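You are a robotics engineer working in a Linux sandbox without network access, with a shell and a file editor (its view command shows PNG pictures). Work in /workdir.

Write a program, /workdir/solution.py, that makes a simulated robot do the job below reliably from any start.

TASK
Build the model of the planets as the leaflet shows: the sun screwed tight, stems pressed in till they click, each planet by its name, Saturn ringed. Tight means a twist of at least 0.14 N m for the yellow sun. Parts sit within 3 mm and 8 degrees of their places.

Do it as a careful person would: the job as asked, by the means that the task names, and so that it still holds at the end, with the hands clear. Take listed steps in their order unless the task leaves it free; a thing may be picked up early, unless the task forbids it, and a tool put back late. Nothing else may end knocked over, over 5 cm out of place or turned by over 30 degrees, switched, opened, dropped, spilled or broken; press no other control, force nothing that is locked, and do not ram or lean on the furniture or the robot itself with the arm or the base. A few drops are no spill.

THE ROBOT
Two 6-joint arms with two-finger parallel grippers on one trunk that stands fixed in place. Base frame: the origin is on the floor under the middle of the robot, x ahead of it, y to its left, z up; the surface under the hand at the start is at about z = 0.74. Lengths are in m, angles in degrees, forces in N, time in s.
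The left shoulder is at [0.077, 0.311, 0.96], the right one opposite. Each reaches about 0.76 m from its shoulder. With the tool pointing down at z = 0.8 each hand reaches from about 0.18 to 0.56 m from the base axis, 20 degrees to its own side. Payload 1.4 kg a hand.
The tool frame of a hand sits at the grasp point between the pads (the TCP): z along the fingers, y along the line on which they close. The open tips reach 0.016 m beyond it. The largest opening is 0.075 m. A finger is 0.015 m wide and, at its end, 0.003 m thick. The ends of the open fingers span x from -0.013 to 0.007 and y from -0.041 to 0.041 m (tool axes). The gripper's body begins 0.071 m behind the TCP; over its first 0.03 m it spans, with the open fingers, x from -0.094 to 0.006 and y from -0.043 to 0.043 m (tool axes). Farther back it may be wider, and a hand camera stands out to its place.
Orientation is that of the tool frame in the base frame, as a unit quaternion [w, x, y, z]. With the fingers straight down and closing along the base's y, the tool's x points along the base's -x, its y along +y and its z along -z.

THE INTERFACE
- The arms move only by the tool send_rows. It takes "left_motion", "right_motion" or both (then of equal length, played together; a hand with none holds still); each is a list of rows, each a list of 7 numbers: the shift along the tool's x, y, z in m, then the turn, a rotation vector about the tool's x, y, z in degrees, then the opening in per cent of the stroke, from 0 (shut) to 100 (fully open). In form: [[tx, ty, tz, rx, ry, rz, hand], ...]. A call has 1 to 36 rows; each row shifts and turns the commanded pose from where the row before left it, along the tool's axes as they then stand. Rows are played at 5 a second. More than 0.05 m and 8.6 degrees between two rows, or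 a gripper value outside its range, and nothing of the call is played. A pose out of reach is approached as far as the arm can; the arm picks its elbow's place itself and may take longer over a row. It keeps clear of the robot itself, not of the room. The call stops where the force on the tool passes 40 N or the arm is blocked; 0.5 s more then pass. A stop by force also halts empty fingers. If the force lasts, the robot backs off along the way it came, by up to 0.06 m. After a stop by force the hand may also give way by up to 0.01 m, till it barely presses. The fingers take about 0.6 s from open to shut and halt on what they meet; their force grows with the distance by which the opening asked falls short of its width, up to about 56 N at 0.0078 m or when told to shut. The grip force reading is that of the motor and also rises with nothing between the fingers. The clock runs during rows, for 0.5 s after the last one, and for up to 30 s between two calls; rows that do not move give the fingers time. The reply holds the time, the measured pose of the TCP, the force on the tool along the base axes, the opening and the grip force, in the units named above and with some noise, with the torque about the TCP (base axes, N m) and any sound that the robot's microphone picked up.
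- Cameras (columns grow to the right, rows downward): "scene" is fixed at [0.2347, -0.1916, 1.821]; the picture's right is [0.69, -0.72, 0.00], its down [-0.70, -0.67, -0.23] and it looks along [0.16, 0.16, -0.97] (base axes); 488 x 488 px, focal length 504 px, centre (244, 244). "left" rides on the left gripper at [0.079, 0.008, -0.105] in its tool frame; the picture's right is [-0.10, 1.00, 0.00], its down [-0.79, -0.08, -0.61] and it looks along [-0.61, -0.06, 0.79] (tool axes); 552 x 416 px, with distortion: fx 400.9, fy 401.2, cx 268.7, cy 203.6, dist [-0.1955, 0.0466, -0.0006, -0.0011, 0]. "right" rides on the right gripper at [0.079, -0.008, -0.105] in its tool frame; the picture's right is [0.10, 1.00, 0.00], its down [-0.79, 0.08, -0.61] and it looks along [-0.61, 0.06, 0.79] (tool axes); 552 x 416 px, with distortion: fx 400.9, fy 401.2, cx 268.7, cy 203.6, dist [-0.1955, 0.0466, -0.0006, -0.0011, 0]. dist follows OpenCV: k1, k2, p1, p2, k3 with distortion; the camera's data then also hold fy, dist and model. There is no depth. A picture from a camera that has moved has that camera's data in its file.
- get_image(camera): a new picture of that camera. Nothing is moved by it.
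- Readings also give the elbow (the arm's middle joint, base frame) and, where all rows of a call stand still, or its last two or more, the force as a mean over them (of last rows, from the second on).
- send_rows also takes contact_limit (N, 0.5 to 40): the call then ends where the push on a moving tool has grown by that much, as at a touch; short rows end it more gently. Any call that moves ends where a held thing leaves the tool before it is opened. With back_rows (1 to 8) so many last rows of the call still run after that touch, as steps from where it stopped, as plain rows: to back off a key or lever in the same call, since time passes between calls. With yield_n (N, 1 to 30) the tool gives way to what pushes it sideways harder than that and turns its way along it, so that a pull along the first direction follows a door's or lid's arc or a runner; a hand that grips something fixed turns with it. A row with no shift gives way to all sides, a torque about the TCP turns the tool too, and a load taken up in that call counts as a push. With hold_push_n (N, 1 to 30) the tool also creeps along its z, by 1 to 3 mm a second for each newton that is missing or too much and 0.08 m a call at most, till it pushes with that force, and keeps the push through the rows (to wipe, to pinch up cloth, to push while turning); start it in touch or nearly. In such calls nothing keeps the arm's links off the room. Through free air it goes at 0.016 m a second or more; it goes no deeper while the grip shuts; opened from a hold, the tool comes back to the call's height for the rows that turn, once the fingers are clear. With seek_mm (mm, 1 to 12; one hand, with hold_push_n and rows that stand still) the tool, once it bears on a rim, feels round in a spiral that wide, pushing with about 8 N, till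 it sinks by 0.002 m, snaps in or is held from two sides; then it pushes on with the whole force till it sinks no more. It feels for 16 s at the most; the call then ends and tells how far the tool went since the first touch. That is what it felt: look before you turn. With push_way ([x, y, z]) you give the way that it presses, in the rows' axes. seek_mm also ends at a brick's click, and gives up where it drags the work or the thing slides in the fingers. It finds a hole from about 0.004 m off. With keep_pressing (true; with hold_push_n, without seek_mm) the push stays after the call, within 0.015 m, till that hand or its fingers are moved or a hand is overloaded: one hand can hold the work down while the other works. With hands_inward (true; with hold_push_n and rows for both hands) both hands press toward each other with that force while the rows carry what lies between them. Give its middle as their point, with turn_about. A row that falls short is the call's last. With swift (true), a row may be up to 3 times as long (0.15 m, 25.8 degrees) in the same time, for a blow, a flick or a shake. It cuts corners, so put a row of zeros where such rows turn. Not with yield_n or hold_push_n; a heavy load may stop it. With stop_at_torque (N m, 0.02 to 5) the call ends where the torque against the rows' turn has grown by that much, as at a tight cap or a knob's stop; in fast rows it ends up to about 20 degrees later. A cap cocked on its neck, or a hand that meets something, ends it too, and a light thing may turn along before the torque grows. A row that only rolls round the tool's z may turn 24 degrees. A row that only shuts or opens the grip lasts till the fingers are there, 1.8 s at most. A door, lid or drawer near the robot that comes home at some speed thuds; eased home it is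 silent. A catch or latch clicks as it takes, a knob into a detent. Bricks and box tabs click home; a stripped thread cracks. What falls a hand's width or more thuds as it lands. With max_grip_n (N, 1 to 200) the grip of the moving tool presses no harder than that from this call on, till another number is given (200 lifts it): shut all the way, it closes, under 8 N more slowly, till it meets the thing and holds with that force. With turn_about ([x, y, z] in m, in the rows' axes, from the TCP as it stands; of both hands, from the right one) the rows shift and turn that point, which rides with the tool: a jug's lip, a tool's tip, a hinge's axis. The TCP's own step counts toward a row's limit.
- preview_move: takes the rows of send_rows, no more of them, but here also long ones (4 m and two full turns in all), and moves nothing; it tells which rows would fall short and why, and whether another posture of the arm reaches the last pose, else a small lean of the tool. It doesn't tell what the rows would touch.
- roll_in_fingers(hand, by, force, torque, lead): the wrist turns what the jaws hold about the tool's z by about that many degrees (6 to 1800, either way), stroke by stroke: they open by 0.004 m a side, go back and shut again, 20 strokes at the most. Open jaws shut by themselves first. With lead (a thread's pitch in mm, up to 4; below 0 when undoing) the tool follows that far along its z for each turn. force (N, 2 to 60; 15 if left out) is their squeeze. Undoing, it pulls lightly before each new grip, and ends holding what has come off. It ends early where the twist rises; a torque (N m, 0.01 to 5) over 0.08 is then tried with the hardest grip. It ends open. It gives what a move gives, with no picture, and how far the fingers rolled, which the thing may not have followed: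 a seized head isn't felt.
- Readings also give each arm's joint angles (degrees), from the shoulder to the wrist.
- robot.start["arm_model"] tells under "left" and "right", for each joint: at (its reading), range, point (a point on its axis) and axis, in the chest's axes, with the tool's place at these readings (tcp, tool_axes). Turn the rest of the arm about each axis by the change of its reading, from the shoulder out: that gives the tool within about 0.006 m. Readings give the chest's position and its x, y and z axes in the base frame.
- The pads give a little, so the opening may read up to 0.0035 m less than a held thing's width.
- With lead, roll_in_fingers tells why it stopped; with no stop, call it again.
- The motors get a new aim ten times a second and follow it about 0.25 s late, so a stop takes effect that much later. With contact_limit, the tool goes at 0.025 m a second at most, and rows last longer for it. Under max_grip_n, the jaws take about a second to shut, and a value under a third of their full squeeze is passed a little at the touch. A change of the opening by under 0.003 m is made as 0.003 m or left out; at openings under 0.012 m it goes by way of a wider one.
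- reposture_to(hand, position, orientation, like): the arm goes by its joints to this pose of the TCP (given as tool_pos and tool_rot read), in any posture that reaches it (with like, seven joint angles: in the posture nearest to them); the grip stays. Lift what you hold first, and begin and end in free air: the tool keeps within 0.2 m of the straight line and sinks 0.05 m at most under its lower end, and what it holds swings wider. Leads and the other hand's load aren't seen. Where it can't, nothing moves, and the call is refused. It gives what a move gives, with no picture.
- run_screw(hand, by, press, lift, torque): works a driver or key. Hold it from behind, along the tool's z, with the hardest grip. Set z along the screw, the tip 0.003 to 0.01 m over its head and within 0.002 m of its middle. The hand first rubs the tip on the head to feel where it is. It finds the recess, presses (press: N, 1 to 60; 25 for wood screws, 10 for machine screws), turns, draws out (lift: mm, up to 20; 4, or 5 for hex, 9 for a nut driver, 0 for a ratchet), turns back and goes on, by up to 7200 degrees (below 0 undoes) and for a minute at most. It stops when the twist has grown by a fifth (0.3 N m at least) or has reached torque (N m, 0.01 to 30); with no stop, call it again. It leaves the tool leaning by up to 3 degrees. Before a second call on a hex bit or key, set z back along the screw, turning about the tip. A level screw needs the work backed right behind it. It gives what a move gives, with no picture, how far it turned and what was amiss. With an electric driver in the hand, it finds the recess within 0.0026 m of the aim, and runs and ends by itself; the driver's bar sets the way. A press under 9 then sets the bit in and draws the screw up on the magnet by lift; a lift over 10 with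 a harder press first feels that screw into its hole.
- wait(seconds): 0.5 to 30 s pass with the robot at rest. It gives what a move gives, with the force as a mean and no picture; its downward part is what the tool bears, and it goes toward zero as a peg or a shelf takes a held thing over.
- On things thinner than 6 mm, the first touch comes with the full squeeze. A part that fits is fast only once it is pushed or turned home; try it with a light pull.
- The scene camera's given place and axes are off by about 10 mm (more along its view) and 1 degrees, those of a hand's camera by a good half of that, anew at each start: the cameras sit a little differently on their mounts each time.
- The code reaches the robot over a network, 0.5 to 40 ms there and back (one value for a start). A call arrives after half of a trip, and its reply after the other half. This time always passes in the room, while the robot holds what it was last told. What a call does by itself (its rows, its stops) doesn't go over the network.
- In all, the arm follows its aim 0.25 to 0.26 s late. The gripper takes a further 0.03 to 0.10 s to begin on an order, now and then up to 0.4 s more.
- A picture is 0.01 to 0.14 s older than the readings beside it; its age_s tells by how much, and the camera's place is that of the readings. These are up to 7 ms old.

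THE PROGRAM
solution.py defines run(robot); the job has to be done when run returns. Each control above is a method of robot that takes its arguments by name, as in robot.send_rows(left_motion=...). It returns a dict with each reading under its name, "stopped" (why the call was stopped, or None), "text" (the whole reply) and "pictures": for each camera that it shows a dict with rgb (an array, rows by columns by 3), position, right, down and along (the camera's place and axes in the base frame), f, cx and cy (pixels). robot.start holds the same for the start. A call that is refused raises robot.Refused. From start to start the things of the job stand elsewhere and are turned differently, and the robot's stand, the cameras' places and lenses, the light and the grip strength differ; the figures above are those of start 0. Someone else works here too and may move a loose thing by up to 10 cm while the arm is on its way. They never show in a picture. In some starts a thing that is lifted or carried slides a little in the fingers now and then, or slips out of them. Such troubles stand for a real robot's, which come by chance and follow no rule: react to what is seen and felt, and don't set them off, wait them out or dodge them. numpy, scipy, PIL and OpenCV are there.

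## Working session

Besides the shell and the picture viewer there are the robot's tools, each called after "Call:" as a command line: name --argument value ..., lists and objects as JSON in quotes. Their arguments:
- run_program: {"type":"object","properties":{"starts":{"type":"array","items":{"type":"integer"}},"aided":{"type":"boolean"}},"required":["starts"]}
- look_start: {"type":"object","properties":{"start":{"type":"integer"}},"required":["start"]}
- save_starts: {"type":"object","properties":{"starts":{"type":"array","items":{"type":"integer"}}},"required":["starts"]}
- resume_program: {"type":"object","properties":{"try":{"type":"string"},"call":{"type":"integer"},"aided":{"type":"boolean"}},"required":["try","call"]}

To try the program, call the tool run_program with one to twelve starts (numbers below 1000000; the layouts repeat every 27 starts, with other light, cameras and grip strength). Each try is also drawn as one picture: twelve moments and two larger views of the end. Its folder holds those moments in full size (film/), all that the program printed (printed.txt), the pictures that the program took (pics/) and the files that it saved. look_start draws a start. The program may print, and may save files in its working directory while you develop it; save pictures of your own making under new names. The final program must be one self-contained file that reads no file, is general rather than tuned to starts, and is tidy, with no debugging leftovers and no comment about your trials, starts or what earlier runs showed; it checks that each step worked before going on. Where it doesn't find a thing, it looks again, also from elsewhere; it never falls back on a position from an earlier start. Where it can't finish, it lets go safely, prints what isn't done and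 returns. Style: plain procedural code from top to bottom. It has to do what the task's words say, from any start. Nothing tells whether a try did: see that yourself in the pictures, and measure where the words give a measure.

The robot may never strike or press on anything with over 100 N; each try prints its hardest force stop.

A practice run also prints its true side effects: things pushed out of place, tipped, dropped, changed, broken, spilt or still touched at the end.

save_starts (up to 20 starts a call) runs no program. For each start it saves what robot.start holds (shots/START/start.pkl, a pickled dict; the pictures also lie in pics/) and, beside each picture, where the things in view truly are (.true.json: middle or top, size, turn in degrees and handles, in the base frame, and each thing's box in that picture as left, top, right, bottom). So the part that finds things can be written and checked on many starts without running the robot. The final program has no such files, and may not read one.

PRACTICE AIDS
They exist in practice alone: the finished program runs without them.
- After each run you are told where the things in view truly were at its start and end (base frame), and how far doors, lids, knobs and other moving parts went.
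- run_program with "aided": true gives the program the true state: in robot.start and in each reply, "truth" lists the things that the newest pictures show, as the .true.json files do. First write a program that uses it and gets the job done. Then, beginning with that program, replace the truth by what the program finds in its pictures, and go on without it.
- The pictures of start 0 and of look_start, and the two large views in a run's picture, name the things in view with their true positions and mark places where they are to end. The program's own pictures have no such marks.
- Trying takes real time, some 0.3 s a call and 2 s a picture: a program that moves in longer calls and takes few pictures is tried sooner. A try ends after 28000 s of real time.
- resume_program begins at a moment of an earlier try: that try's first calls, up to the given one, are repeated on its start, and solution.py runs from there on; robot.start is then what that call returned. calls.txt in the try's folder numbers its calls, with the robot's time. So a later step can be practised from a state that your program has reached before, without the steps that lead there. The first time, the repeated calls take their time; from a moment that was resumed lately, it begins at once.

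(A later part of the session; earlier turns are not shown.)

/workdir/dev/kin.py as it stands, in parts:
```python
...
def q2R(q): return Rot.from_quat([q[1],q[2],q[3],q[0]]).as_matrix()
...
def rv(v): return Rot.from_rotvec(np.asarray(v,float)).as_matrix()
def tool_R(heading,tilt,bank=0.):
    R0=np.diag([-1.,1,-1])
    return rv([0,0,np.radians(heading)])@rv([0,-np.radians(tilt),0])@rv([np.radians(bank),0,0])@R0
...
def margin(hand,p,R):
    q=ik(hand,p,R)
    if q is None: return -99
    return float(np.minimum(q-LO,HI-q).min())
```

View /workdir/tmp/a.png

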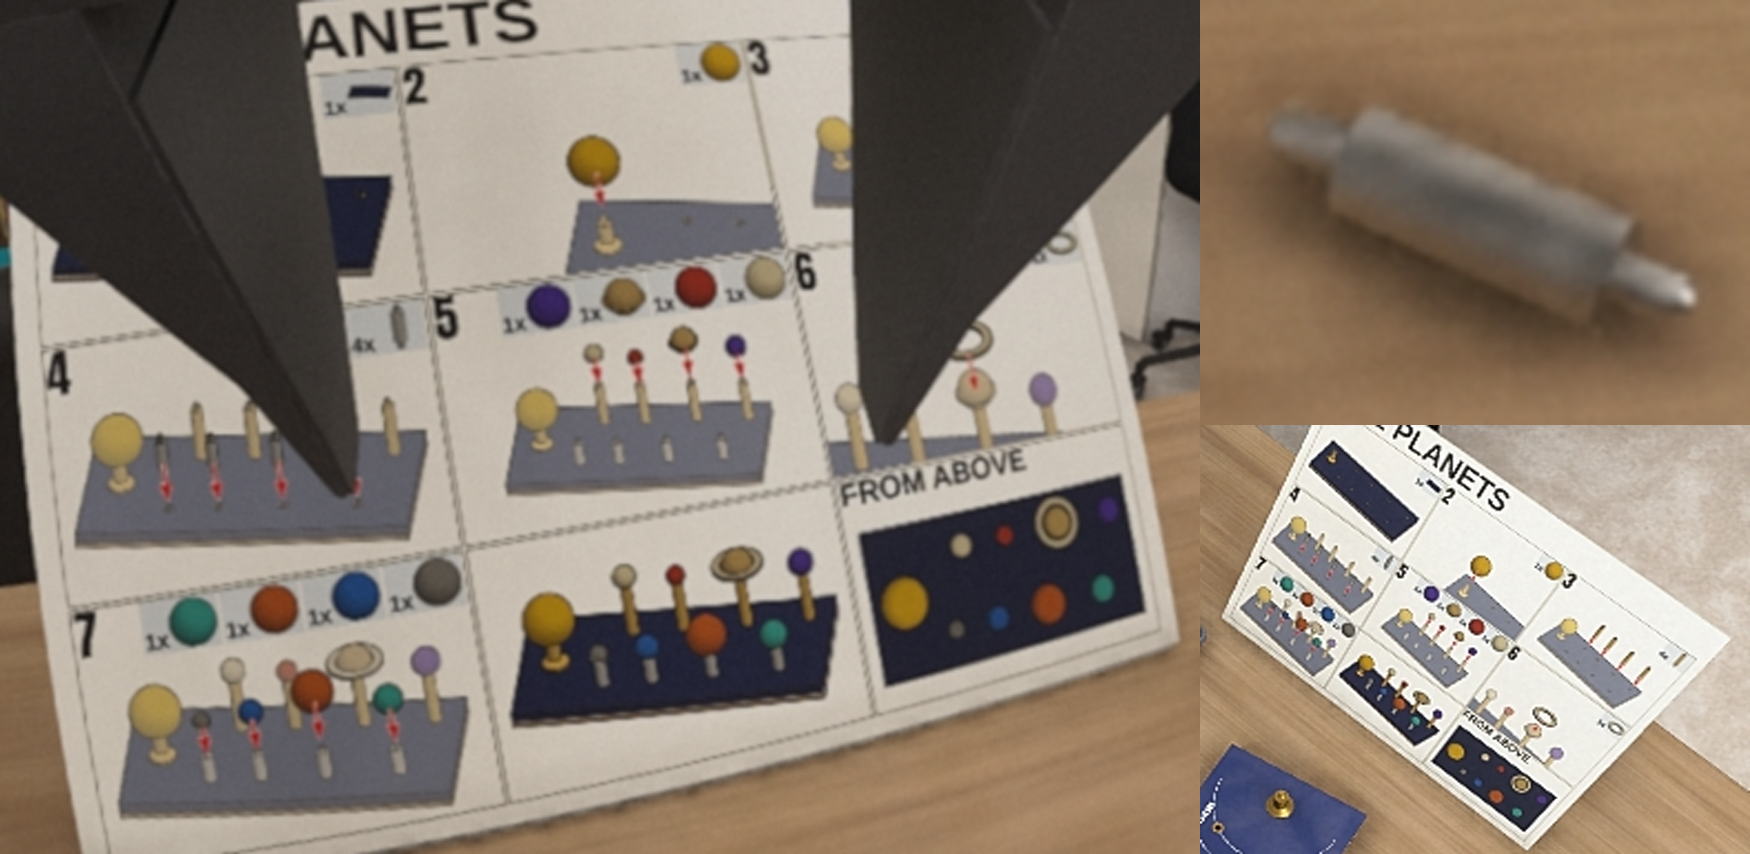

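```bash
cd /workdir; cat > dev/xbase.py <<'E'
import pickle,os,time,sys
sys.path.insert(0,'/workdir/dev')
from kin import *
np.set_printoptions(precision=4,suppress=True,linewidth=200)
class X:
    def __init__(s,robot):
        s.robot=robot;s.r=robot.start;s.LOG=[];s.g={'left':100,'right':100}
    def pose(s,h):
        r=s.r;return np.array(r[h+'_tool_pos']),q2R(r[h+'_tool_rot'])
    def rows(s,h,rows,**k):
        s.r=s.robot.send_rows(**{h+'_motion':rows},**k);return s.r
    def move(s,h,p,R,g=None,v=0.03,pad=0,quiet=False,**k):
        if g is not None: s.g[h]=g
        g=s.g[h]
        p0,R0=s.pose(h);p=np.array(p)
        if margin(h,p,R)<0: print('UNREACH',p)
        w=Rot.from_matrix(R0.T@R).as_rotvec()
        n=int(max(np.linalg.norm(p-p0)/v,np.degrees(np.linalg.norm(w))/6,1))+1
        rows=[]
        for i in range(n):
            Ri=R0@rv(w*i/n)
            rows.append([*map(float,Ri.T@(p-p0)/n),*map(float,np.degrees(w)/n),g])
        rows+=[[0,0,0,0,0,0,g]]*pad
        r=s.rows(h,rows,**k)
        p1,R1=s.pose(h)
        if not quiet: print('move',h,p,'err',(p1-p)*1000,np.degrees(Rot.from_matrix(R1@R.T).as_rotvec()).round(1),r['stopped'],r['t'],r[h+'_ft_force'],r[h+'_finger_gap'])
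        return r
    def pic(s,h,name=''):
        r=s.robot.get_image(camera=h)
        p=r['pictures'][h]
        s.LOG.append(dict(name=name,hand=h,pic=p,r={k:v for k,v in s.r.items() if k not in('pictures','text')}))
        return p
    def save(s): pickle.dump(s.LOG,open('log.pkl','wb'))
E
cat > solution.py <<'E'
import sys;sys.path.insert(0,'/workdir/dev')
from xbase import *
def run(robot):
    x=X(robot)
    r=robot.get_image(camera='left');print({k:v for k,v in r.items() if k!='pictures'})
    def look(h,tgt,hd,tilt,dist,name,bank=0):
        R=tool_R(hd,tilt,bank);al=R@np.array([-0.61,0,0.79])
        p=np.array(tgt)-al*(dist-0.13)
        if margin(h,p,R)<1: print('skip',name,p);return
        x.move(h,p,R,pad=1);x.pic(h,name)
    for i,(t,hd,tilt,d) in enumerate([((0.44,0,0.76),-35,-15,0.36),((0.44,0,0.76),0,0,0.33),((0.44,0,0.76),-70,0,0.33),((0.36,-0.01,0.76),-40,-20,0.25),((0.42,0,0.76),-40,-15,0.25),((0.5,0.02,0.76),-40,0,0.25),((0.5,0.02,0.76),-40,20,0.25),((0.45,0.02,0.76),-90,0,0.22),((0.4,0.02,0.76),-120,0,0.22),((0.4,0.02,0.76),20,0,0.22),((0.565,0.03,0.78),-30,30,0.18)]):
        look('left',t,hd,tilt,d,f'L{i}')
    x.move('left',[0.4,0.1,0.9],tool_R(-30,0))
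    for ax in (0,1,2):
      for sg in (1,-1):
        out=[]
        for i in range(6):
            p0,R0=x.pose('left');d=np.zeros(3);d[ax]=sg*0.001
            x.rows('left',[[*map(float,R0.T@d),0,0,0,100]])
            out.append(((x.pose('left')[0]-p0)*1000).round(1).tolist())
        print(ax,sg,out,x.r['left_ft_force'])
    for i in range(4):
        p0,R0=x.pose('left');x.rows('left',[[0,0,0,0,0,0,100]]);print((x.pose('left')[0]-p0)*1000)
    x.move('left',[0.33,0.22,0.85],tool_R(0,0))
    look('left',(0.358,0.221,0.746),-33,0,0.16,'loose')
    look('left',(0.358,0.221,0.746),57,0,0.16,'loose2')
    x.move('left',[0.3,0.4,0.95],tool_R(0,0))
    for i,(t,hd,tilt,d) in enumerate([((0.44,0,0.76),35,-15,0.36),((0.44,0,0.76),0,0,0.33),((0.44,0,0.76),70,0,0.33),((0.36,-0.01,0.76),40,-20,0.25),((0.42,0,0.76),40,-15,0.25),((0.5,0.02,0.76),40,0,0.25),((0.5,0.02,0.76),40,20,0.25),((0.45,0.0,0.76),90,0,0.22),((0.4,0.0,0.76),120,0,0.22),((0.4,0.0,0.76),-20,0,0.22),((0.565,0.03,0.78),30,35,0.18)]):
        look('right',t,hd,tilt,d,f'R{i}')
    x.save()
E
```

```text
(no output)
```

Call:
run_program --starts '[0]'

```text
start 0: the program ran to its end; ended at 89 s after 80 calls; force stops 0; side effects: none; picture: runs/005_start0/film.png
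truly, at the start (base frame, m): planet board middle [0.437, 0.004, 0.77], turned -168.0 degrees; grey planet middle [0.516, -0.325, 0.754], turned -90.0 degrees; cream planet middle [0.451, -0.245, 0.757], turned -90.0 degrees; blue planet middle [0.584, -0.326, 0.757], turned -90.0 degrees; red planet middle [0.516, -0.245, 0.755], turned -90.0 degrees; orange planet middle [0.656, -0.246, 0.766], turned -90.0 degrees; planet ring middle [0.635, 0.358, 0.755], turned -92.0 degrees; beige planet middle [0.656, -0.326, 0.762], turned -90.0 degrees; teal planet middle [0.451, -0.325, 0.76], turned -90.0 degrees; purple planet middle [0.584, -0.246, 0.759], turned -90.0 degrees; short silver stem middle [0.358, 0.221, 0.746], turned 57.0 degrees; long gold stem middle [0.437, 0.354, 0.786], turned -92.0 degrees; short silver stem middle [0.48, 0.283, 0.771], turned -92.0 degrees; long gold stem middle [0.482, 0.353, 0.786], turned -92.0 degrees; short silver stem middle [0.525, 0.282, 0.771], turned -92.0 degrees; long gold stem middle [0.527, 0.352, 0.786], turned -92.0 degrees
truly, at the end (base frame, m): planet board middle [0.437, 0.004, 0.77], turned -168.0 degrees; grey planet middle [0.516, -0.325, 0.754], turned -90.0 degrees; cream planet middle [0.451, -0.245, 0.757], turned -90.0 degrees; blue planet middle [0.584, -0.326, 0.757], turned -90.0 degrees; red planet middle [0.516, -0.245, 0.755], turned -90.0 degrees; orange planet middle [0.656, -0.246, 0.766], turned -90.0 degrees; planet ring middle [0.635, 0.358, 0.755], turned -92.0 degrees; beige planet middle [0.656, -0.326, 0.762], turned -90.0 degrees; teal planet middle [0.451, -0.325, 0.76], turned -90.0 degrees; purple planet middle [0.584, -0.246, 0.759], turned -90.0 degrees; short silver stem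 middle [0.358, 0.221, 0.746], turned 57.0 degrees; long gold stem middle [0.437, 0.354, 0.786], turned -92.0 degrees; short silver stem middle [0.48, 0.283, 0.771], turned -92.0 degrees; long gold stem middle [0.482, 0.353, 0.786], turned -92.0 degrees; short silver stem middle [0.525, 0.282, 0.771], turned -92.0 degrees; long gold stem middle [0.527, 0.352, 0.786], turned -92.0 degrees
.8, -0.6] 0.075
move left [0.525  0.0531 0.799 ] err [-0.421  -1.2819  5.142 ] [-0.  -0.4  0.1] None 23.7 [-1.5, 0.1, 1.5] 0.075
move left [0.4 0.1 0.9] err [-1.8  1.5 -6. ] [ 0.1  0.7 -0. ] None 25.6 [-7.7, 4.7, -2.6] 0.075
0 1 [[1.5, -1.6, 2.2], [0.9, -0.1, 0.9], [1.4, -0.4, 1.0], [1.2, 0.4, 0.1], [1.2, -0.6, 0.3], [0.6, 0.2, -0.2]] [-2.9, 2.0, -1.1]
0 -1 [[0.1, -0.2, 0.1], [-0.5, 0.3, -0.7], [-1.4, 0.1, -0.6], [-1.4, 0.7, -1.1], [-1.0, 0.3, -0.2], [-1.8, 0.3, -0.9]] [-1.5, 1.4, -1.6]
1 1 [[0.1, 0.5, -0.5], [0.1, 1.2, 0.1], [0.2, 0.2, -0.8], [0.0, 0.3, 0.1], [-0.4, 1.0, 1.0], [-0.1, 1.0, 0.3]] [4.2, -4.2, 1.3]
1 -1 [[-0.4, -0.2, -0.2], [-0.1, -0.1, -0.1], [0.2, -0.5, 0.4], [0.0, -1.2, 0.5], [0.8, -0.6, 0.7], [0.7, -1.0, 1.7]] [-2.3, 2.2, -1.3]
2 1 [[0.0, -0.1, 0.2], [-0.5, 0.4, 0.2], [0.3, -0.8, 1.4], [-0.5, -0.2, 0.2], [-0.1, 0.4, 0.4], [0.9, -0.3, 2.2]] [-1.8, 1.2, -1.5]
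2 -1 [[0.0, -0.4, 0.0], [0.4, 0.1, -0.1], [-0.3, 1.3, -1.5], [-0.6, -1.4, -0.5], [0.5, 0.1, -0.2], [0.5, -0.1, -0.4]] [-0.6, -1.0, 0.6]
[-0.1  0.   0. ]
[0. 0. 0.]
[0. 0. 0.]
[0. 0. 0.]
move left [0.33 0.22 0.85] err [-1.7  0.1 -2.6] [ 0.3  1.  -0.5] None 57.2 [2.4, -0.6, 0.1] 0.075
move left [0.3427 0.231  0.7697] err [2.9477 1.7331 2.8   ] [-0.3 -1.4  1.3] None 59.1 [-0.8, -0.5, 1.7] 0.075
move left [0.348  0.2057 0.7697] err [-2.2331 -1.8523 -3.6   ] [ 0.2  0.9 -1.3] None 62.9 [1.9, -1.4, -0.6] 0.075
move left [0.3  0.4  0.95] err [-3.7 -1.7 -2.6] [0.  0.1 0.5] None 65.5 [0.9, -0.9, -3.0] 0.075
skip R0 [ 0.3675 -0.0508  0.9718]
move right [0.318 0.    0.918] err [-0.2 -0.8  0.5] [0.3 0.2 0. ] None 69.5 [-3.2, -3.9, -0.6] 0.075
move right [ 0.3983 -0.1146  0.918 ] err [-1.0735  2.8425 -2.1   ] [-0.5  0.1 -0.5] None 72.7 [2.8, 1.8, 0.0] 0.075
skip R3 [ 0.3321 -0.0334  0.8741]
skip R4 [ 0.3846 -0.0297  0.8705]
move right [ 0.4439 -0.0271  0.8548] err [ 0.3745 -3.2479  7.1   ] [ 0.3 -0.5  0.7] None 74.4 [-6.2, -3.7, 0.1] 0.075
move right [ 0.4225 -0.0451  0.824 ] err [-1.5694  3.2559 -5.347 ] [-0.4  0.5  0. ] None 76.0 [7.8, 5.6, -1.0] 0.075
move right [ 0.45   -0.0549  0.8311] err [ 1.4 -1.4  2.6] [ 0.5 -0.5 -0.8] None 78.7 [-3.8, -3.1, -0.9] 0.075
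move right [ 0.4274 -0.0475  0.8311] err [ 0.25   -0.6552 -3.4   ] [-0.6  0.6 -0.1] None 80.6 [2.8, 2.1, -0.7] 0.075
move right [0.3484 0.0188 0.8311] err [-0.2109 -2.0769 -0.5   ] [0.2 0.1 0.8] None 86.2 [3.2, 2.3, 1.1] 0.075
move right [0.5237 0.0062 0.7949] err [-0.0422  1.8202  5.9376] [ 0.4 -0.8 -0.4] None 89.0 [-3.1, -1.4, -0.6] 0.075
```

```bash
cd /workdir; head -30 runs/005_start0/printed.txt | cut -c1-220; python3 -c "
import pickle,cv2,numpy as np
L=pickle.load(open('runs/005_start0/log.pkl','rb'))
print([l['name'] for l in L])
ims=[]
for l in L:
    if l['name'] in ('L1','L2','L6','L8','L10','loose','R1','R5','R10'):
        im=l['pic']['rgb'][::-1,::-1,::-1].copy();cv2.putText(im,l['name'],(3,14),0,0.5,(0,0,255),1);ims.append(im)
while len(ims)%3: ims.append(ims[0]*0)
cv2.imwrite('tmp/a.png',np.vstack([np.hstack(ims[i:i+3]) for i in range(0,len(ims),3)]))"
```

```text
{'stopped': None, 'text': 'taken', 'taken': ''}
skip L0 [0.3675 0.0508 0.9718]
move left [0.318 0.    0.918] err [0.1 0.1 1.2] [-0.2  0.1  0. ] None 4.0 [-3.0, 4.8, -1.1] 0.075
move left [0.3983 0.1146 0.918 ] err [ 0.5265 -1.7425 -3.2   ] [0.3 0.1 0.1] None 7.2 [3.9, -2.0, 1.4] 0.075
skip L3 [0.3321 0.0134 0.8741]
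skip L4 [0.3846 0.0297 0.8705]
move left [0.4439 0.0671 0.8548] err [-0.9255 -0.1521  3.5   ] [-0.3 -0.8 -0.4] None 9.0 [-4.8, 2.5, -0.7] 0.075
move left [0.4225 0.0851 0.824 ] err [ 0.6306  1.2441 -3.847 ] [0.6 0.9 0.4] None 10.6 [3.2, -2.9, 0.7] 0.075
move left [0.45   0.0749 0.8311] err [-0.1  0.2  4. ] [-0.6 -0.6  0.4] None 13.3 [-9.9, 6.2, -0.6] 0.075
move left [0.4274 0.0675 0.8311] err [-0.65    2.4552 -2.5   ] [ 0.3  0.7 -0.1] None 15.3 [3.3, -2.5, 0.6] 0.075
move left [0.3484 0.0012 0.8311] err [ 0.7891 -0.4231 -0.3   ] [ 0.2 -0.2 -0.3] None 20.9 [6.9, -4.8, -0.6] 0.075
move left [0.525  0.0531 0.799 ] err [-0.421  -1.2819  5.142 ] [-0.  -0.4  0.1] None 23.7 [-1.5, 0.1, 1.5] 0.075
move left [0.4 0.1 0.9] err [-1.8  1.5 -6. ] [ 0.1  0.7 -0. ] None 25.6 [-7.7, 4.7, -2.6] 0.075
0 1 [[1.5, -1.6, 2.2], [0.9, -0.1, 0.9], [1.4, -0.4, 1.0], [1.2, 0.4, 0.1], [1.2, -0.6, 0.3], [0.6, 0.2, -0.2]] [-2.9, 2.0, -1.1]
0 -1 [[0.1, -0.2, 0.1], [-0.5, 0.3, -0.7], [-1.4, 0.1, -0.6], [-1.4, 0.7, -1.1], [-1.0, 0.3, -0.2], [-1.8, 0.3, -0.9]] [-1.5, 1.4, -1.6]
1 1 [[0.1, 0.5, -0.5], [0.1, 1.2, 0.1], [0.2, 0.2, -0.8], [0.0, 0.3, 0.1], [-0.4, 1.0, 1.0], [-0.1, 1.0, 0.3]] [4.2, -4.2, 1.3]
1 -1 [[-0.4, -0.2, -0.2], [-0.1, -0.1, -0.1], [0.2, -0.5, 0.4], [0.0, -1.2, 0.5], [0.8, -0.6, 0.7], [0.7, -1.0, 1.7]] [-2.3, 2.2, -1.3]
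2 1 [[0.0, -0.1, 0.2], [-0.5, 0.4, 0.2], [0.3, -0.8, 1.4], [-0.5, -0.2, 0.2], [-0.1, 0.4, 0.4], [0.9, -0.3, 2.2]] [-1.8, 1.2, -1.5]
2 -1 [[0.0, -0.4, 0.0], [0.4, 0.1, -0.1], [-0.3, 1.3, -1.5], [-0.6, -1.4, -0.5], [0.5, 0.1, -0.2], [0.5, -0.1, -0.4]] [-0.6, -1.0, 0.6]
[-0.1  0.   0. ]
[0. 0. 0.]
[0. 0. 0.]
[0. 0. 0.]
move left [0.33 0.22 0.85] err [-1.7  0.1 -2.6] [ 0.3  1.  -0.5] None 57.2 [2.4, -0.6, 0.1] 0.075
move left [0.3427 0.231  0.7697] err [2.9477 1.7331 2.8   ] [-0.3 -1.4  1.3] None 59.1 [-0.8, -0.5, 1.7] 0.075
move left [0.348  0.2057 0.7697] err [-2.2331 -1.8523 -3.6   ] [ 0.2  0.9 -1.3] None 62.9 [1.9, -1.4, -0.6] 0.075
move left [0.3  0.4  0.95] err [-3.7 -1.7 -2.6] [0.  0.1 0.5] None 65.5 [0.9, -0.9, -3.0] 0.075
skip R0 [ 0.3675 -0.0508  0.9718]
move right [0.318 0.    0.918] err [-0.2 -0.8  0.5] [0.3 0.2 0. ] None 69.5 [-3.2, -3.9, -0.6] 0.075
move right [ 0.3983 -0.1146  0.918 ] err [-1.0735  2.8425 -2.1   ] [-0.5  0.1 -0.5] None 72.7 [2.8, 1.8, 0.0] 0.075
['L1', 'L2', 'L5', 'L6', 'L7', 'L8', 'L9', 'L10', 'loose', 'loose2', 'R1', 'R2', 'R5', 'R6', 'R7', 'R8', 'R9', 'R10']
```

View /workdir/tmp/a.png

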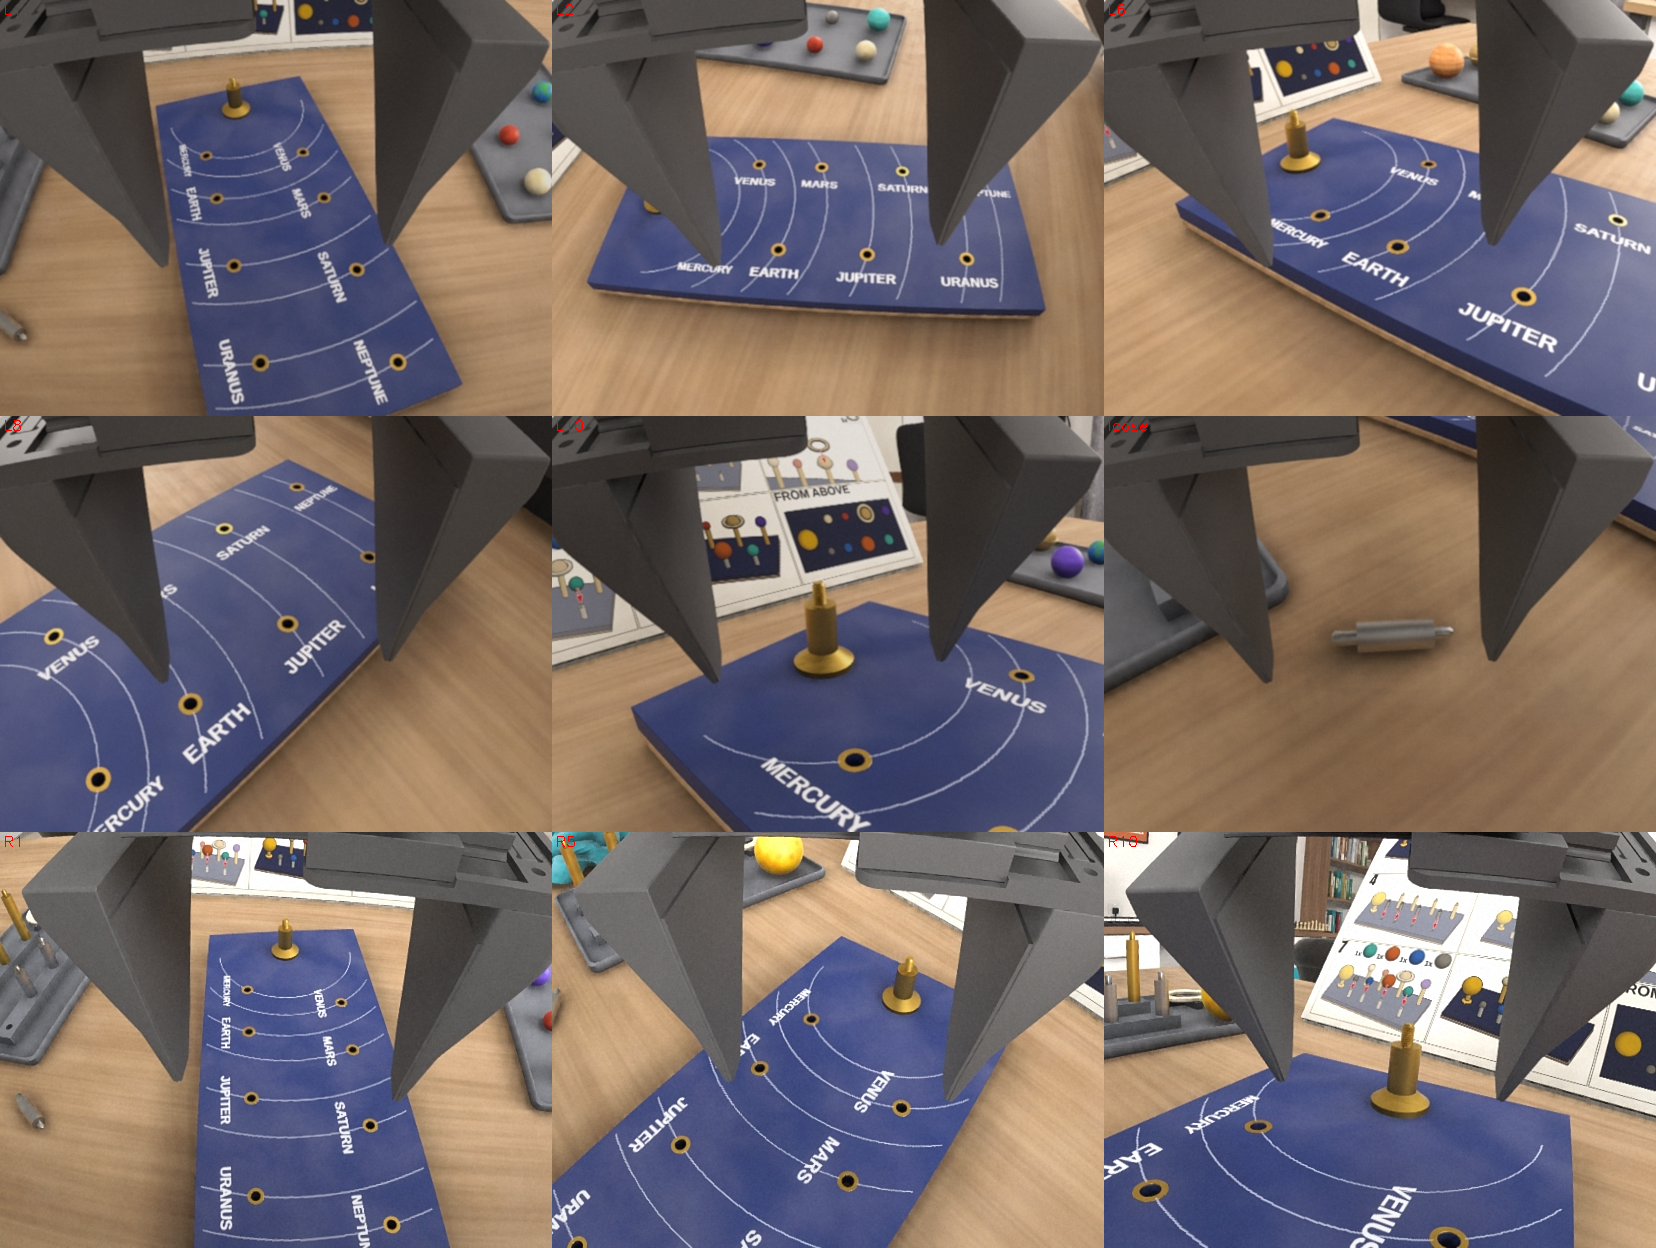

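```bash
cd /workdir; cat > dev/cam.py <<'E'
import numpy as np,cv2
from kin import *
def Kof(p): return np.array([[p['f'],0,p['cx']],[0,p.get('fy',p['f']),p['cy']],[0,0,1.]]),np.array(p.get('dist',np.zeros(5)),float)
def camRt(p):
    R=np.array([p['right'],p['down'],p['along']]).T
    u,s,vt=np.linalg.svd(R);return u@vt,np.array(p['position'])
def proj(p,Pc):
    K,d=Kof(p);x=Pc[...,0]/Pc[...,2];y=Pc[...,1]/Pc[...,2];r2=x*x+y*y
    k=1+d[0]*r2+d[1]*r2*r2+d[4]*r2**3
    return np.stack([K[0,0]*(x*k+2*d[2]*x*y+d[3]*(r2+2*x*x))+K[0,2],K[1,1]*(y*k+d[2]*(r2+2*y*y)+2*d[3]*x*y)+K[1,2]],-1)
def rays(p,uv):
    K,d=Kof(p)
    n=cv2.undistortPointsIter(np.asarray(uv,float).reshape(-1,1,2),K,d,None,None,(3,30,1e-9)).reshape(-1,2)
    return np.c_[n,np.ones(len(n))]
E
cat > tmp/t.py <<'E'
import sys;sys.path.insert(0,'dev')
from cam import *
import pickle
np.set_printoptions(precision=4,suppress=True,linewidth=200)
L=pickle.load(open('runs/005_start0/log.pkl','rb'))
Rb=rv([0,0,np.radians(-168)]);tb=np.array([0.437,0.004,0.758])
out=[]
for l in L:
    if l['name'] not in('L1','L2','R1','R2'): continue
    p=l['pic'];R,t=camRt(p)
    X,Y=np.meshgrid(np.arange(-0.2,0.2,0.0005),np.arange(0.1,-0.1,-0.0005))
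    P=np.stack([X,Y,0*X],-1)@Rb.T+tb
    uv=proj(p,(P-t)@R).astype(np.float32)
    out.append(cv2.remap(p['rgb'][:,:,::-1].copy(),uv[...,0],uv[...,1],cv2.INTER_LINEAR))
cv2.imwrite('tmp/a.png',np.vstack([np.hstack(out[:2]),np.hstack(out[2:])]))
E
python3 tmp/t.py
```

```text
(no output)
```

View /workdir/tmp/a.png

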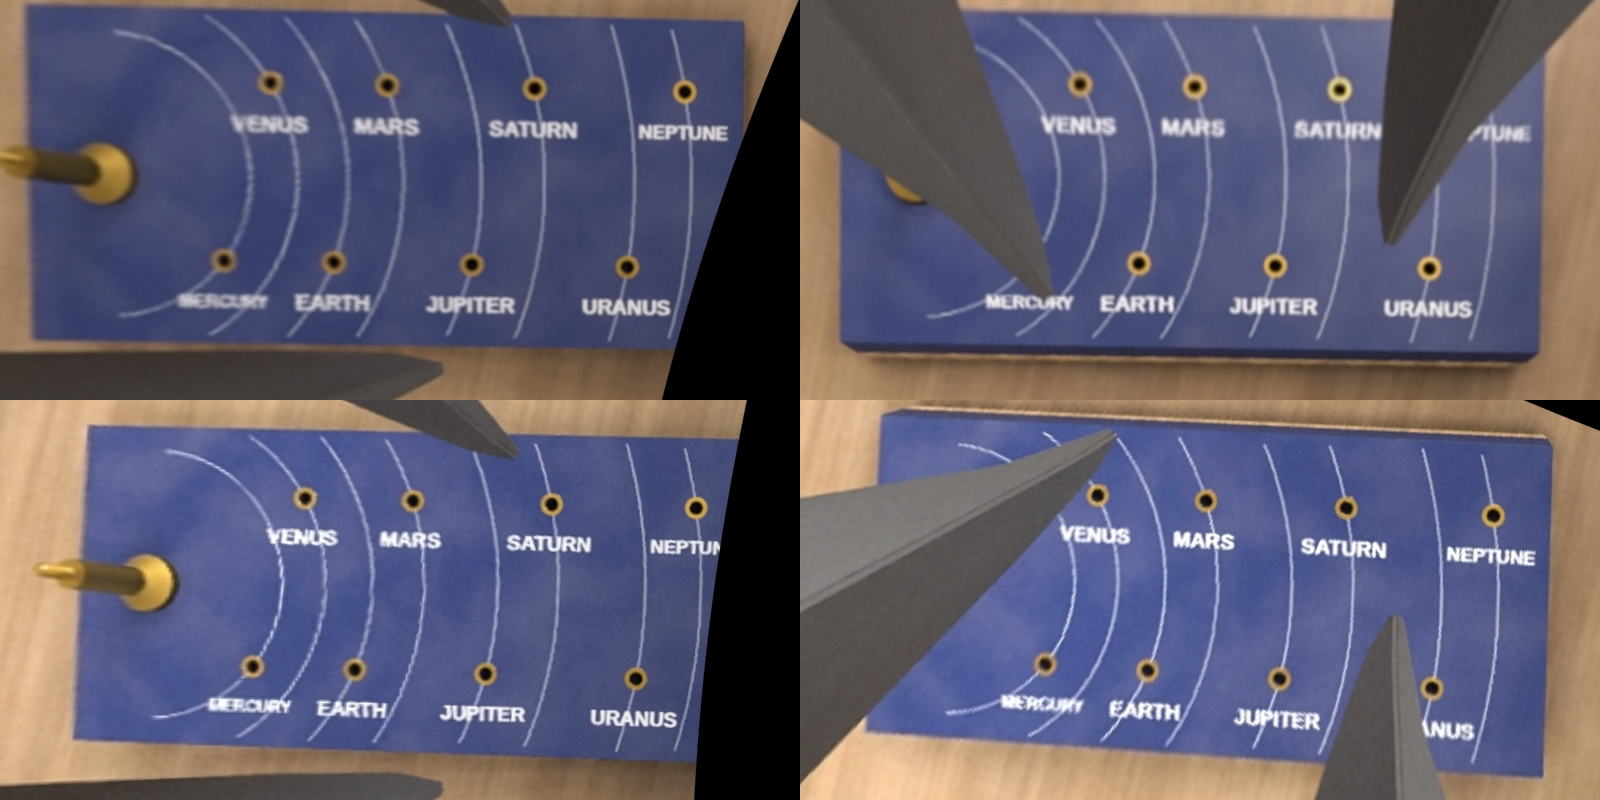

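```bash
cd /workdir; cat > dev/ba0.py <<'E'
import sys;sys.path.insert(0,'/workdir/dev')
from cam import *
import pickle
from scipy.optimize import least_squares
from scipy import ndimage as ni
np.set_printoptions(precision=4,suppress=True,linewidth=200)
# geometry vector: 8 x, yrow, postx, rim, side thickness
G0=np.array([-0.078,-0.054,-0.026,0.001,0.040,0.071,0.115,0.143,0.043,-0.135,0.0055,0.012])
def holes(G): return np.c_[G[:8],G[8]*np.array([-1,1]*4),np.zeros(8)]
def model(G,cam):
    P=[];T=[];K=[];H=holes(G);S=np.array([G[9],0,0])
    for i,h in enumerate(H):
        r=np.linalg.norm(h-S)
        y=np.linspace(-0.066,0.066,28)
        y=y[np.abs(np.abs(y)-0.043)>0.008] if True else y
        if i==0: y=y*0.95
        a=np.arcsin(y/r);P.append(S+r*np.c_[np.cos(a),np.sin(a),0*a]);T.append(np.c_[-np.sin(a),np.cos(a),0*a]);K+=[0]*len(a)
        a=np.arange(12)*np.pi/6+0.26;P.append(h+G[10]*np.c_[np.cos(a),np.sin(a),0*a]);T.append(np.c_[-np.sin(a),np.cos(a),0*a]);K+=[1]*12
    C=np.array([[-.17,-.08,0],[.17,-.08,0],[.17,.08,0],[-.17,.08,0]])
    for i in range(4):
        a,b=C[i],C[(i+1)%4];d=(b-a)/np.linalg.norm(b-a);n=np.array([d[1],-d[0],0]);m=30 if i%2==0 else 16
        Q=a+np.linspace(0.04,0.96,m)[:,None]*(b-a)
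        near=(cam-a)@n>0
        P.append(Q-[0,0,G[11]*near]);T.append(np.tile(d,(m,1)));K+=[3 if near else 2]*m
    return np.vstack(P),np.vstack(T),np.array(K)
def feats(p):
    im=p['rgb'].astype(np.float32);im=cv2.GaussianBlur(im,(0,0),0.6)
    blue=(im[...,2]-im[...,0])/(im[...,2]+im[...,0]+20)
    return im[...,0],blue
def samp(I,uv): return cv2.remap(I,uv[...,0].astype(np.float32),uv[...,1].astype(np.float32),cv2.INTER_LINEAR,borderMode=cv2.BORDER_REPLICATE)
def measure(p,F,R,t,P,T,K,rng):
    Pc=(P-t)@R;uv=proj(p,Pc);N3=np.c_[T[:,1],-T[:,0],0*T[:,0]]
    tt=proj(p,(P+1e-4*T-t)@R)-uv;tt/=np.linalg.norm(tt,axis=1)[:,None]
    n=np.c_[tt[:,1],-tt[:,0]];n*=np.sign(((proj(p,(P+1e-4*N3-t)@R)-uv)*n).sum(1))[:,None]
    s=np.arange(-rng-5,rng+5.01,0.5)
    g=uv[:,None]+n[:,None]*s[None,:,None]
    pr=sum(samp(F[0],g+tt[:,None]*k) for k in(-1,0,1))/3;bl=samp(F[1],g)
    d1=ni.gaussian_filter1d(pr,1.6,axis=1,order=1);d2=-ni.gaussian_filter1d(pr,2.0,axis=1,order=2)*4
    inn=np.roll(bl,8,1)>0.12;out=np.roll(bl,-8,1)>0.12
    Kk=K[:,None]
    resp=np.where(Kk==0,d2*inn*out,np.where(Kk==1,-d1*out,d1*inn*~out))
    resp[:,:10]=0;resp[:,-10:]=0
    j=np.argmax(resp*np.exp(-0.5*(s/rng)**2),1).clip(1,len(s)-2);i=np.arange(len(j))
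    raw=np.where(Kk==0,d2,np.where(Kk==1,-d1,d1))
    for _ in range(2): j=(j+(raw[i,j+1]>raw[i,j]).astype(int)-(raw[i,j-1]>raw[i,j])).clip(1,len(s)-2)
    a,b,c=raw[i,j-1],raw[i,j],raw[i,j+1]
    off=s[j]+0.5*np.clip(0.5*(a-c)/np.minimum(a-2*b+c,-1e-6),-1,1)
    ok=(resp[i,j]>2)&(Pc[:,2]>0.03)&(uv[:,0]>6)&(uv[:,0]<545)&(uv[:,1]>6)&(uv[:,1]<409)&(np.hypot(Pc[:,0],Pc[:,1])<1.1*Pc[:,2])
    return ok,uv+n*off[:,None],n
def step(p,R,t,P,q,n,sc):
    def f(x): return ((proj(p,(P-t-x[3:])@(rv(x[:3])@R))-q)*n).sum(1)
    r=least_squares(f,np.zeros(6),loss='cauchy',f_scale=sc,x_scale=[1,1,1,.2,.2,.2])
    return rv(r.x[:3])@R,t+r.x[3:],f(r.x)
def coarse(p,F,R,t,G):
    X,Y=np.meshgrid(np.arange(-0.22,0.22,0.001),np.arange(-0.13,0.13,0.001))
    Pc=(np.stack([X,Y,0*X],-1)-t)@R;uv=proj(p,Pc)
    vis=(Pc[...,2]>0.03)&(uv[...,0]>0)&(uv[...,0]<551)&(uv[...,1]>0)&(uv[...,1]<415)&(np.hypot(Pc[...,0],Pc[...,1])<1.1*Pc[...,2])
    b=samp(F[1],uv);M=(((b>0.12)*1.-(b<-0.1))*vis).astype(np.float32)
    best=None
    for a in np.arange(-6,6.1,1):
        Ra=rv([0,0,np.radians(a)]);x,y=np.meshgrid(np.arange(-0.19,0.19,0.001),np.arange(-0.1,0.1,0.001))
        Q=np.stack([x,y,0*x],-1)@Ra
        Tm=np.where((np.abs(Q[...,0])<.17)&(np.abs(Q[...,1])<.08),1,-1).astype(np.float32)
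        for h in holes(G): Tm-=12*np.exp(-((Q-h)**2).sum(-1)/(2*0.006**2)).astype(np.float32)
        S=cv2.matchTemplate(M,Tm,cv2.TM_CCORR);_,m,_,l=cv2.minMaxLoc(S)
        if best is None or m>best[0]: best=(m,Ra,np.array([l[0]*0.001-0.03,l[1]*0.001-0.03,0]))
    _,Ra,d=best
    return Ra.T@R,Ra.T@(t-d)
def track(p,R,t,G,co=True):
    F=feats(p)
    if co: R,t=coarse(p,F,R,t,G)
    for rng,sc in((16,4),(12,3),(8,2),(5,1),(3,.5),(3,.4)):
        P,T,K=model(G,t);ok,q,n=measure(p,F,R,t,P,T,K,rng)
        R,t,res=step(p,R,t,P[ok],q[ok],n[ok],sc)
    return R,t,ok,q,n,res
if __name__=='__main__':
    L=[l for l in pickle.load(open('runs/005_start0/log.pkl','rb')) if l['name'][0] in 'LR']
    Rb=rv([0,0,np.radians(-168)]);tb=np.array([0.437,0.004,0.758]);G=G0.copy()
    S=[]
    for l in L:
        R,t=camRt(l['pic']);S.append((Rb.T@R,Rb.T@(t-tb)))
    for it in range(3):
        D=[]
        for i,l in enumerate(L):
            R,t,ok,q,n,res=track(l['pic'],*S[i],G,it==0);S[i]=(R,t);D.append((ok,q,n))
            if it==2: print(l['name'],ok.sum(),np.median(np.abs(res)).round(2),(np.abs(res)<0.7).mean().round(2))
        def f(x):
            out=[]
            for i,l in enumerate(L):
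                y=x[12+6*i:18+6*i];R,t=S[i];P,_,_=model(G+x[:12],t);ok,q,n=D[i]
                out.append(((proj(l['pic'],(P[ok]-t-y[3:])@(rv(y[:3])@R))-q[ok])*n[ok]).sum(1))
            return np.concatenate(out)
        r=least_squares(f,np.zeros(12+6*len(L)),loss='cauchy',f_scale=0.5,x_scale='jac',max_nfev=12)
        G=G+r.x[:12];print(G*1000)
        for i in range(len(L)):
            y=r.x[12+6*i:18+6*i];S[i]=(rv(y[:3])@S[i][0],S[i][1]+y[3:])
    for l,(R,t) in zip(L,S):
        R0,t0=camRt(l['pic']);h=l['hand'];pt=np.array(l['r'][h+'_tool_pos']);Rt=q2R(l['r'][h+'_tool_rot'])
        Rw=Rb@R;tw=Rb@t+tb;dR=Rw@R0.T;w=np.degrees(Rot.from_matrix(dR).as_rotvec())
        dp=tw+dR@(pt-t0)-pt
        print(l['name'],'rot base',w.round(1),'tool',(Rt.T@w).round(1),'tcp base',(dp*1000).round(1),'tool',(Rt.T@dp*1000).round(1),l['r'][h+'_joint angles'])
    pickle.dump((G,S),open('tmp/ba0.pkl','wb'))
E
time python3 dev/ba0.py
```

```text
[ -80.0516  -53.7355  -27.0358    0.8896   39.5774   70.7836  114.8962  142.772    42.498  -132.9305    5.5671   12.0404]
[ -79.9676  -53.5964  -26.93      0.9929   39.6488   70.8272  114.8928  142.7257   42.3593 -132.5819    5.5858   12.7209]
L1 312 0.17 0.77
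L2 269 0.16 0.8
L5 211 0.19 0.75
L6 114 0.11 0.82
L7 201 0.18 0.74
L8 208 0.14 0.8
L9 205 0.21 0.83
L10 98 0.18 0.86
R1 312 0.17 0.78
R2 300 0.16 0.78
R5 202 0.19 0.71
R6 205 0.24 0.81
R7 247 0.19 0.75
R8 219 0.22 0.77
R9 238 0.17 0.8
R10 103 0.24 0.72
[ -79.7856  -53.4294  -26.7769    1.138    39.7714   70.9291  114.9454  142.7439   42.2814 -132.4291    5.5817   13.6844]
L1 rot base [1.4 0.9 0.4] tool [-1.4  0.9 -0.4] tcp base [ 1.5  5.  -8.3] tool [-1.5  5.   8.3] [44.7, 35.6, 0.0, 71.6, 72.7, 89.8, 44.8]
L2 rot base [-0.   0.4  0.6] tool [ 0.4  0.1 -0.5] tcp base [-3.5  3.2 -7.8] tool [ 4.1 -2.2  7.8] [32.9, 34.9, 0.0, 73.8, 71.6, 90.1, -37.0]
L5 rot base [ 0.6  0.6 -0. ] tool [-0.   0.9  0. ] tcp base [-1.3  3.1 -6.9] tool [3.1 1.5 6.9] [32.2, 55.2, 0.0, 51.1, 72.9, 90.1, -8.2]
L6 rot base [0.9 1.2 6.3] tool [-2.   1.4 -6. ] tcp base [ -6.1 -13.3  -7.3] tool [ -1.2 -14.1   8.2] [30.1, 33.0, 0.0, 99.0, 29.4, 86.8, -8.9]
L7 rot base [0.1 0.4 0.6] tool [ 0.4  0.1 -0.6] tcp base [-1.5  5.7 -7.6] tool [ 5.7 -1.5  7.6] [34.5, 50.5, 0.0, 65.2, 63.5, 89.8, -55.1]
L8 rot base [0.  0.6 0.4] tool [ 0.5 -0.3 -0.4] tcp base [-2.2  7.6 -8.3] tool [ 5.5 -5.6  8.4] [37.8, 43.4, 0.0, 79.5, 57.8, 89.8, -82.3]
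L9 rot base [1.5 1.3 0.3] tool [-1.9  0.7 -0.2] tcp base [ 2.8  6.6 -9.2] tool [-4.8  5.3  9.2] [40.8, 42.5, 0.0, 80.7, 56.9, 90.2, 60.5]
L10 rot base [ 0.8  1.3 -1.6] tool [0.8 1.5 1.5] tcp base [ 0.4  3.5 -8.2] tool [5.4 3.2 6.3] [28.0, 47.3, 0.0, 81.1, 21.3, 89.2, -1.8]
R1 rot base [-0.5 -1.7  1.2] tool [ 0.5 -1.7 -1.2] tcp base [-0.9  5.6 -4.9] tool [0.8 5.6 4.9] [44.6, 35.4, 0.0, 72.1, 72.4, 89.7, 44.6]
R2 rot base [-0.5 -2.5  1.2] tool [ 2.5 -0.4 -1.2] tcp base [-4.3  7.5 -2.9] tool [-5.6  6.7  2.9] [33.2, 34.8, 0.0, 73.7, 71.8, 90.3, -36.3]
R5 rot base [-0.7 -2.   0.9] tool [ 1.9 -1.  -0.9] tcp base [-0.8  5.4 -3.5] tool [-2.9  4.6  3.6] [35.6, 65.8, 0.0, 30.1, 83.5, 90.1, -5.1]
R6 rot base [-1.2 -2.2  0.3] tool [ 2.1 -1.  -1.1] tcp base [-2.9  5.7 -2.3] tool [-0.6  6.3  2.7] [35.4, 37.1, 0.0, 92.7, 30.9, 88.5, -4.3]
R7 rot base [-0.2 -2.3  0.8] tool [ 2.3  0.2 -0.8] tcp base [-2.6  4.6 -2.5] tool [-4.5  2.6  2.6] [36.2, 54.2, 0.0, 58.6, 66.5, 89.9, -53.0]
R8 rot base [ 0.1 -2.4  1. ] tool [ 2.1  1.1 -1. ] tcp base [-3.5  4.3 -2.3] tool [-5.5  0.8  2.3] [40.0, 46.9, 0.0, 73.5, 60.3, 90.1, -79.9]
R9 rot base [-0.7 -1.4  1.2] tool [ 0.2 -1.5 -1.2] tcp base [-0.1  3.3 -4.7] tool [1.1 3.  4.7] [42.5, 44.8, 0.0, 76.5, 58.5, 89.9, 61.6]
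R10 rot base [-1.5 -1.8 -0.2] tool [ 1.9 -0.9 -1.1] tcp base [-4.   4.1 -0. ] tool [ 1.2  5.5 -0.8] [34.1, 50.5, 0.0, 78.2, 15.6, 92.8, 3.7]
real	0m56.698s
user	0m58.581s
sys	0m0.452s
```

```bash
cd /workdir
cat > tmp/reach.py <<'E'
import sys;sys.path.insert(0,'dev')
from kin import *
import json,glob
HX=np.array([-0.080,-0.054,-0.027,0.001,0.040,0.071,0.115,0.143]);HY=0.042*np.array([-1,1]*4)
def mt(h,p):
    b=np.array([0.06,0.3 if h=='left' else -0.3]);d=p[:2]-b;hd=np.degrees(np.arctan2(d[1],d[0]))
    for t in range(0,90,5):
        if margin(h,p,tool_R(hd,t))>2: return t
    return 99
for s in range(27):
    for t in json.load(open(f'shots/{s}/pics/000_scene.true.json'))['things']:
        if t['name']=='planet board':
            c=np.array(t['centre']);R=rv([0,0,np.radians(t['yaw'])])
            H=[c+R@[x,y,0] for x,y in zip(HX,HY)];S=c+R@[-0.132,0,0]
            print(s,t['yaw'],'sun',mt('left',np.r_[S[:2],0.84]),mt('right',np.r_[S[:2],0.84]),'L',[mt('left',np.r_[h[:2],0.84]) for h in H],'R',[mt('right',np.r_[h[:2],0.86]) for h in H])
E
python3 tmp/reach.py
```

```text
0 -168.0 sun 25 30 L [10, 20, 0, 10, 0, 0, 0, 0] R [25, 15, 15, 0, 5, 0, 0, 0]
1 137.0 sun 45 15 L [35, 25, 20, 15, 5, 0, 0, 0] R [20, 0, 15, 0, 15, 0, 10, 0]
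2 -19.0 sun 0 25 L [0, 0, 0, 0, 0, 5, 15, 25] R [20, 40, 25, 45, 30, 50, 40, 60]
3 -84.0 sun 0 50 L [0, 10, 0, 20, 5, 25, 20, 35] R [35, 45, 25, 40, 20, 30, 10, 25]
4 -94.0 sun 0 55 L [0, 15, 0, 15, 0, 25, 10, 30] R [40, 45, 30, 40, 20, 25, 5, 20]
5 -116.0 sun 10 80 L [0, 15, 0, 15, 0, 15, 0, 15] R [55, 55, 40, 45, 30, 30, 10, 15]
6 -64.0 sun 0 30 L [0, 10, 5, 20, 20, 35, 35, 50] R [20, 35, 15, 35, 15, 30, 15, 30]
7 -89.0 sun 0 45 L [0, 10, 0, 15, 0, 25, 15, 35] R [30, 40, 20, 35, 10, 25, 0, 15]
8 -21.0 sun 0 10 L [0, 0, 0, 0, 10, 15, 25, 30] R [5, 25, 10, 30, 20, 40, 30, 45]
9 -150.0 sun 20 60 L [5, 15, 0, 10, 0, 0, 0, 0] R [50, 40, 40, 30, 25, 10, 10, 0]
10 21.0 sun 0 10 L [0, 0, 0, 0, 0, 0, 10, 10] R [15, 35, 25, 45, 40, 60, 60, 85]
11 -159.0 sun 30 45 L [15, 25, 5, 20, 0, 10, 0, 5] R [35, 25, 25, 10, 10, 0, 0, 0]
12 163.0 sun 25 30 L [10, 10, 0, 0, 0, 0, 0, 0] R [35, 15, 25, 5, 20, 0, 15, 0]
13 26.0 sun 20 0 L [30, 15, 35, 15, 40, 20, 45, 30] R [0, 0, 0, 0, 0, 5, 15, 25]
14 -10.0 sun 0 15 L [0, 0, 0, 0, 10, 15, 25, 30] R [15, 35, 20, 40, 30, 50, 40, 60]
15 -165.0 sun 15 50 L [0, 10, 0, 0, 0, 0, 0, 0] R [45, 30, 35, 20, 25, 5, 10, 0]
16 165.0 sun 30 50 L [15, 10, 5, 0, 0, 0, 0, 0] R [50, 30, 45, 25, 35, 15, 30, 10]
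17 -161.0 sun 25 45 L [10, 20, 0, 10, 0, 0, 0, 0] R [40, 25, 25, 15, 15, 0, 0, 0]
18 -90.0 sun 5 45 L [0, 20, 5, 25, 15, 35, 25, 45] R [30, 45, 25, 35, 15, 30, 5, 20]
19 -173.0 sun 25 65 L [10, 15, 0, 5, 0, 0, 0, 0] R [60, 40, 45, 30, 35, 15, 25, 5]
20 -1.0 sun 0 0 L [0, 0, 0, 0, 5, 5, 25, 20] R [5, 20, 10, 30, 25, 40, 35, 55]
21 159.0 sun 30 35 L [15, 15, 5, 0, 0, 0, 0, 0] R [35, 15, 30, 10, 25, 5, 20, 0]
22 92.0 sun 10 20 L [10, 0, 5, 0, 0, 0, 0, 0] R [35, 25, 45, 35, 55, 45, 75, 65]
23 -176.0 sun 30 40 L [15, 20, 5, 10, 0, 0, 0, 0] R [35, 20, 25, 10, 15, 0, 0, 0]
24 -94.0 sun 0 50 L [0, 15, 0, 15, 5, 25, 15, 30] R [35, 40, 25, 35, 15, 25, 0, 15]
25 -176.0 sun 30 60 L [15, 15, 0, 5, 0, 0, 0, 0] R [55, 35, 45, 25, 35, 15, 20, 5]
26 151.0 sun 15 45 L [5, 0, 0, 0, 0, 0, 0, 0] R [55, 30, 50, 30, 45, 25, 45, 25]
```

```bash
cd /workdir; python3 - <<'E'
s=open('dev/xbase.py').read()
s=s.replace("s.g={'left':100,'right':100}","s.g={'left':100,'right':100};s.cmd={h:s.pose(h) for h in s.g}")
s=s.replace("p0,R0=s.pose(h);p=np.array(p)","p0,R0=s.cmd[h];p=np.array(p)")
s=s.replace("        p1,R1=s.pose(h)\n","        p1,R1=s.pose(h);s.cmd[h]=(p1,R1) if r['stopped'] else (p,R)\n")
s=s.replace("r[h+'_ft_force'],r[h+'_finger_gap'])","r[h+'_ft_force'],r[h+'_ft_torque'],r[h+'_finger_gap'],r[h+'_gripper_force'],[l for l in r['text'].split('\\n') if 'sound' in l or 'heard' in l])")
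open('dev/xbase.py','w').write(s)
E
cat > solution.py <<'E'
import sys;sys.path.insert(0,'/workdir/dev')
from xbase import *
def run(robot):
    x=X(robot);h='left'
    P=np.array([0.566,0.0314-0.004,0.786+0.008])
    R=tool_R(-28,28)
    x.move(h,P+[-0.03,0.015,0.07],R,50)
    x.move(h,P,R,v=0.015,pad=1);x.pic(h)
    x.move(h,P,R,0,pad=4);x.pic(h)
    def bd():
        r=robot.get_image(camera='scene')
        print([(t['centre'],t['yaw'],t['tilt']) for t in r['truth'] if t['name']=='planet board'] if isinstance(r['truth'],list) else r['truth'])
    bd()
    for k in range(1,5):
        x.move(h,P+[-0.03*k,0,0],R,v=0.008);bd()
    x.pic(h)
    for k in range(1,5):
        x.move(h,P+[-0.12-0.02*k,0.02*k,0],tool_R(-28+15*k,28),v=0.008);bd()
    x.pic(h)
    p,R=x.cmd[h]
    x.move(h,p,R,60,pad=3)
    x.move(h,p+[0,0,0.1],R)
    x.save()
E
```

```text
(no output)
```

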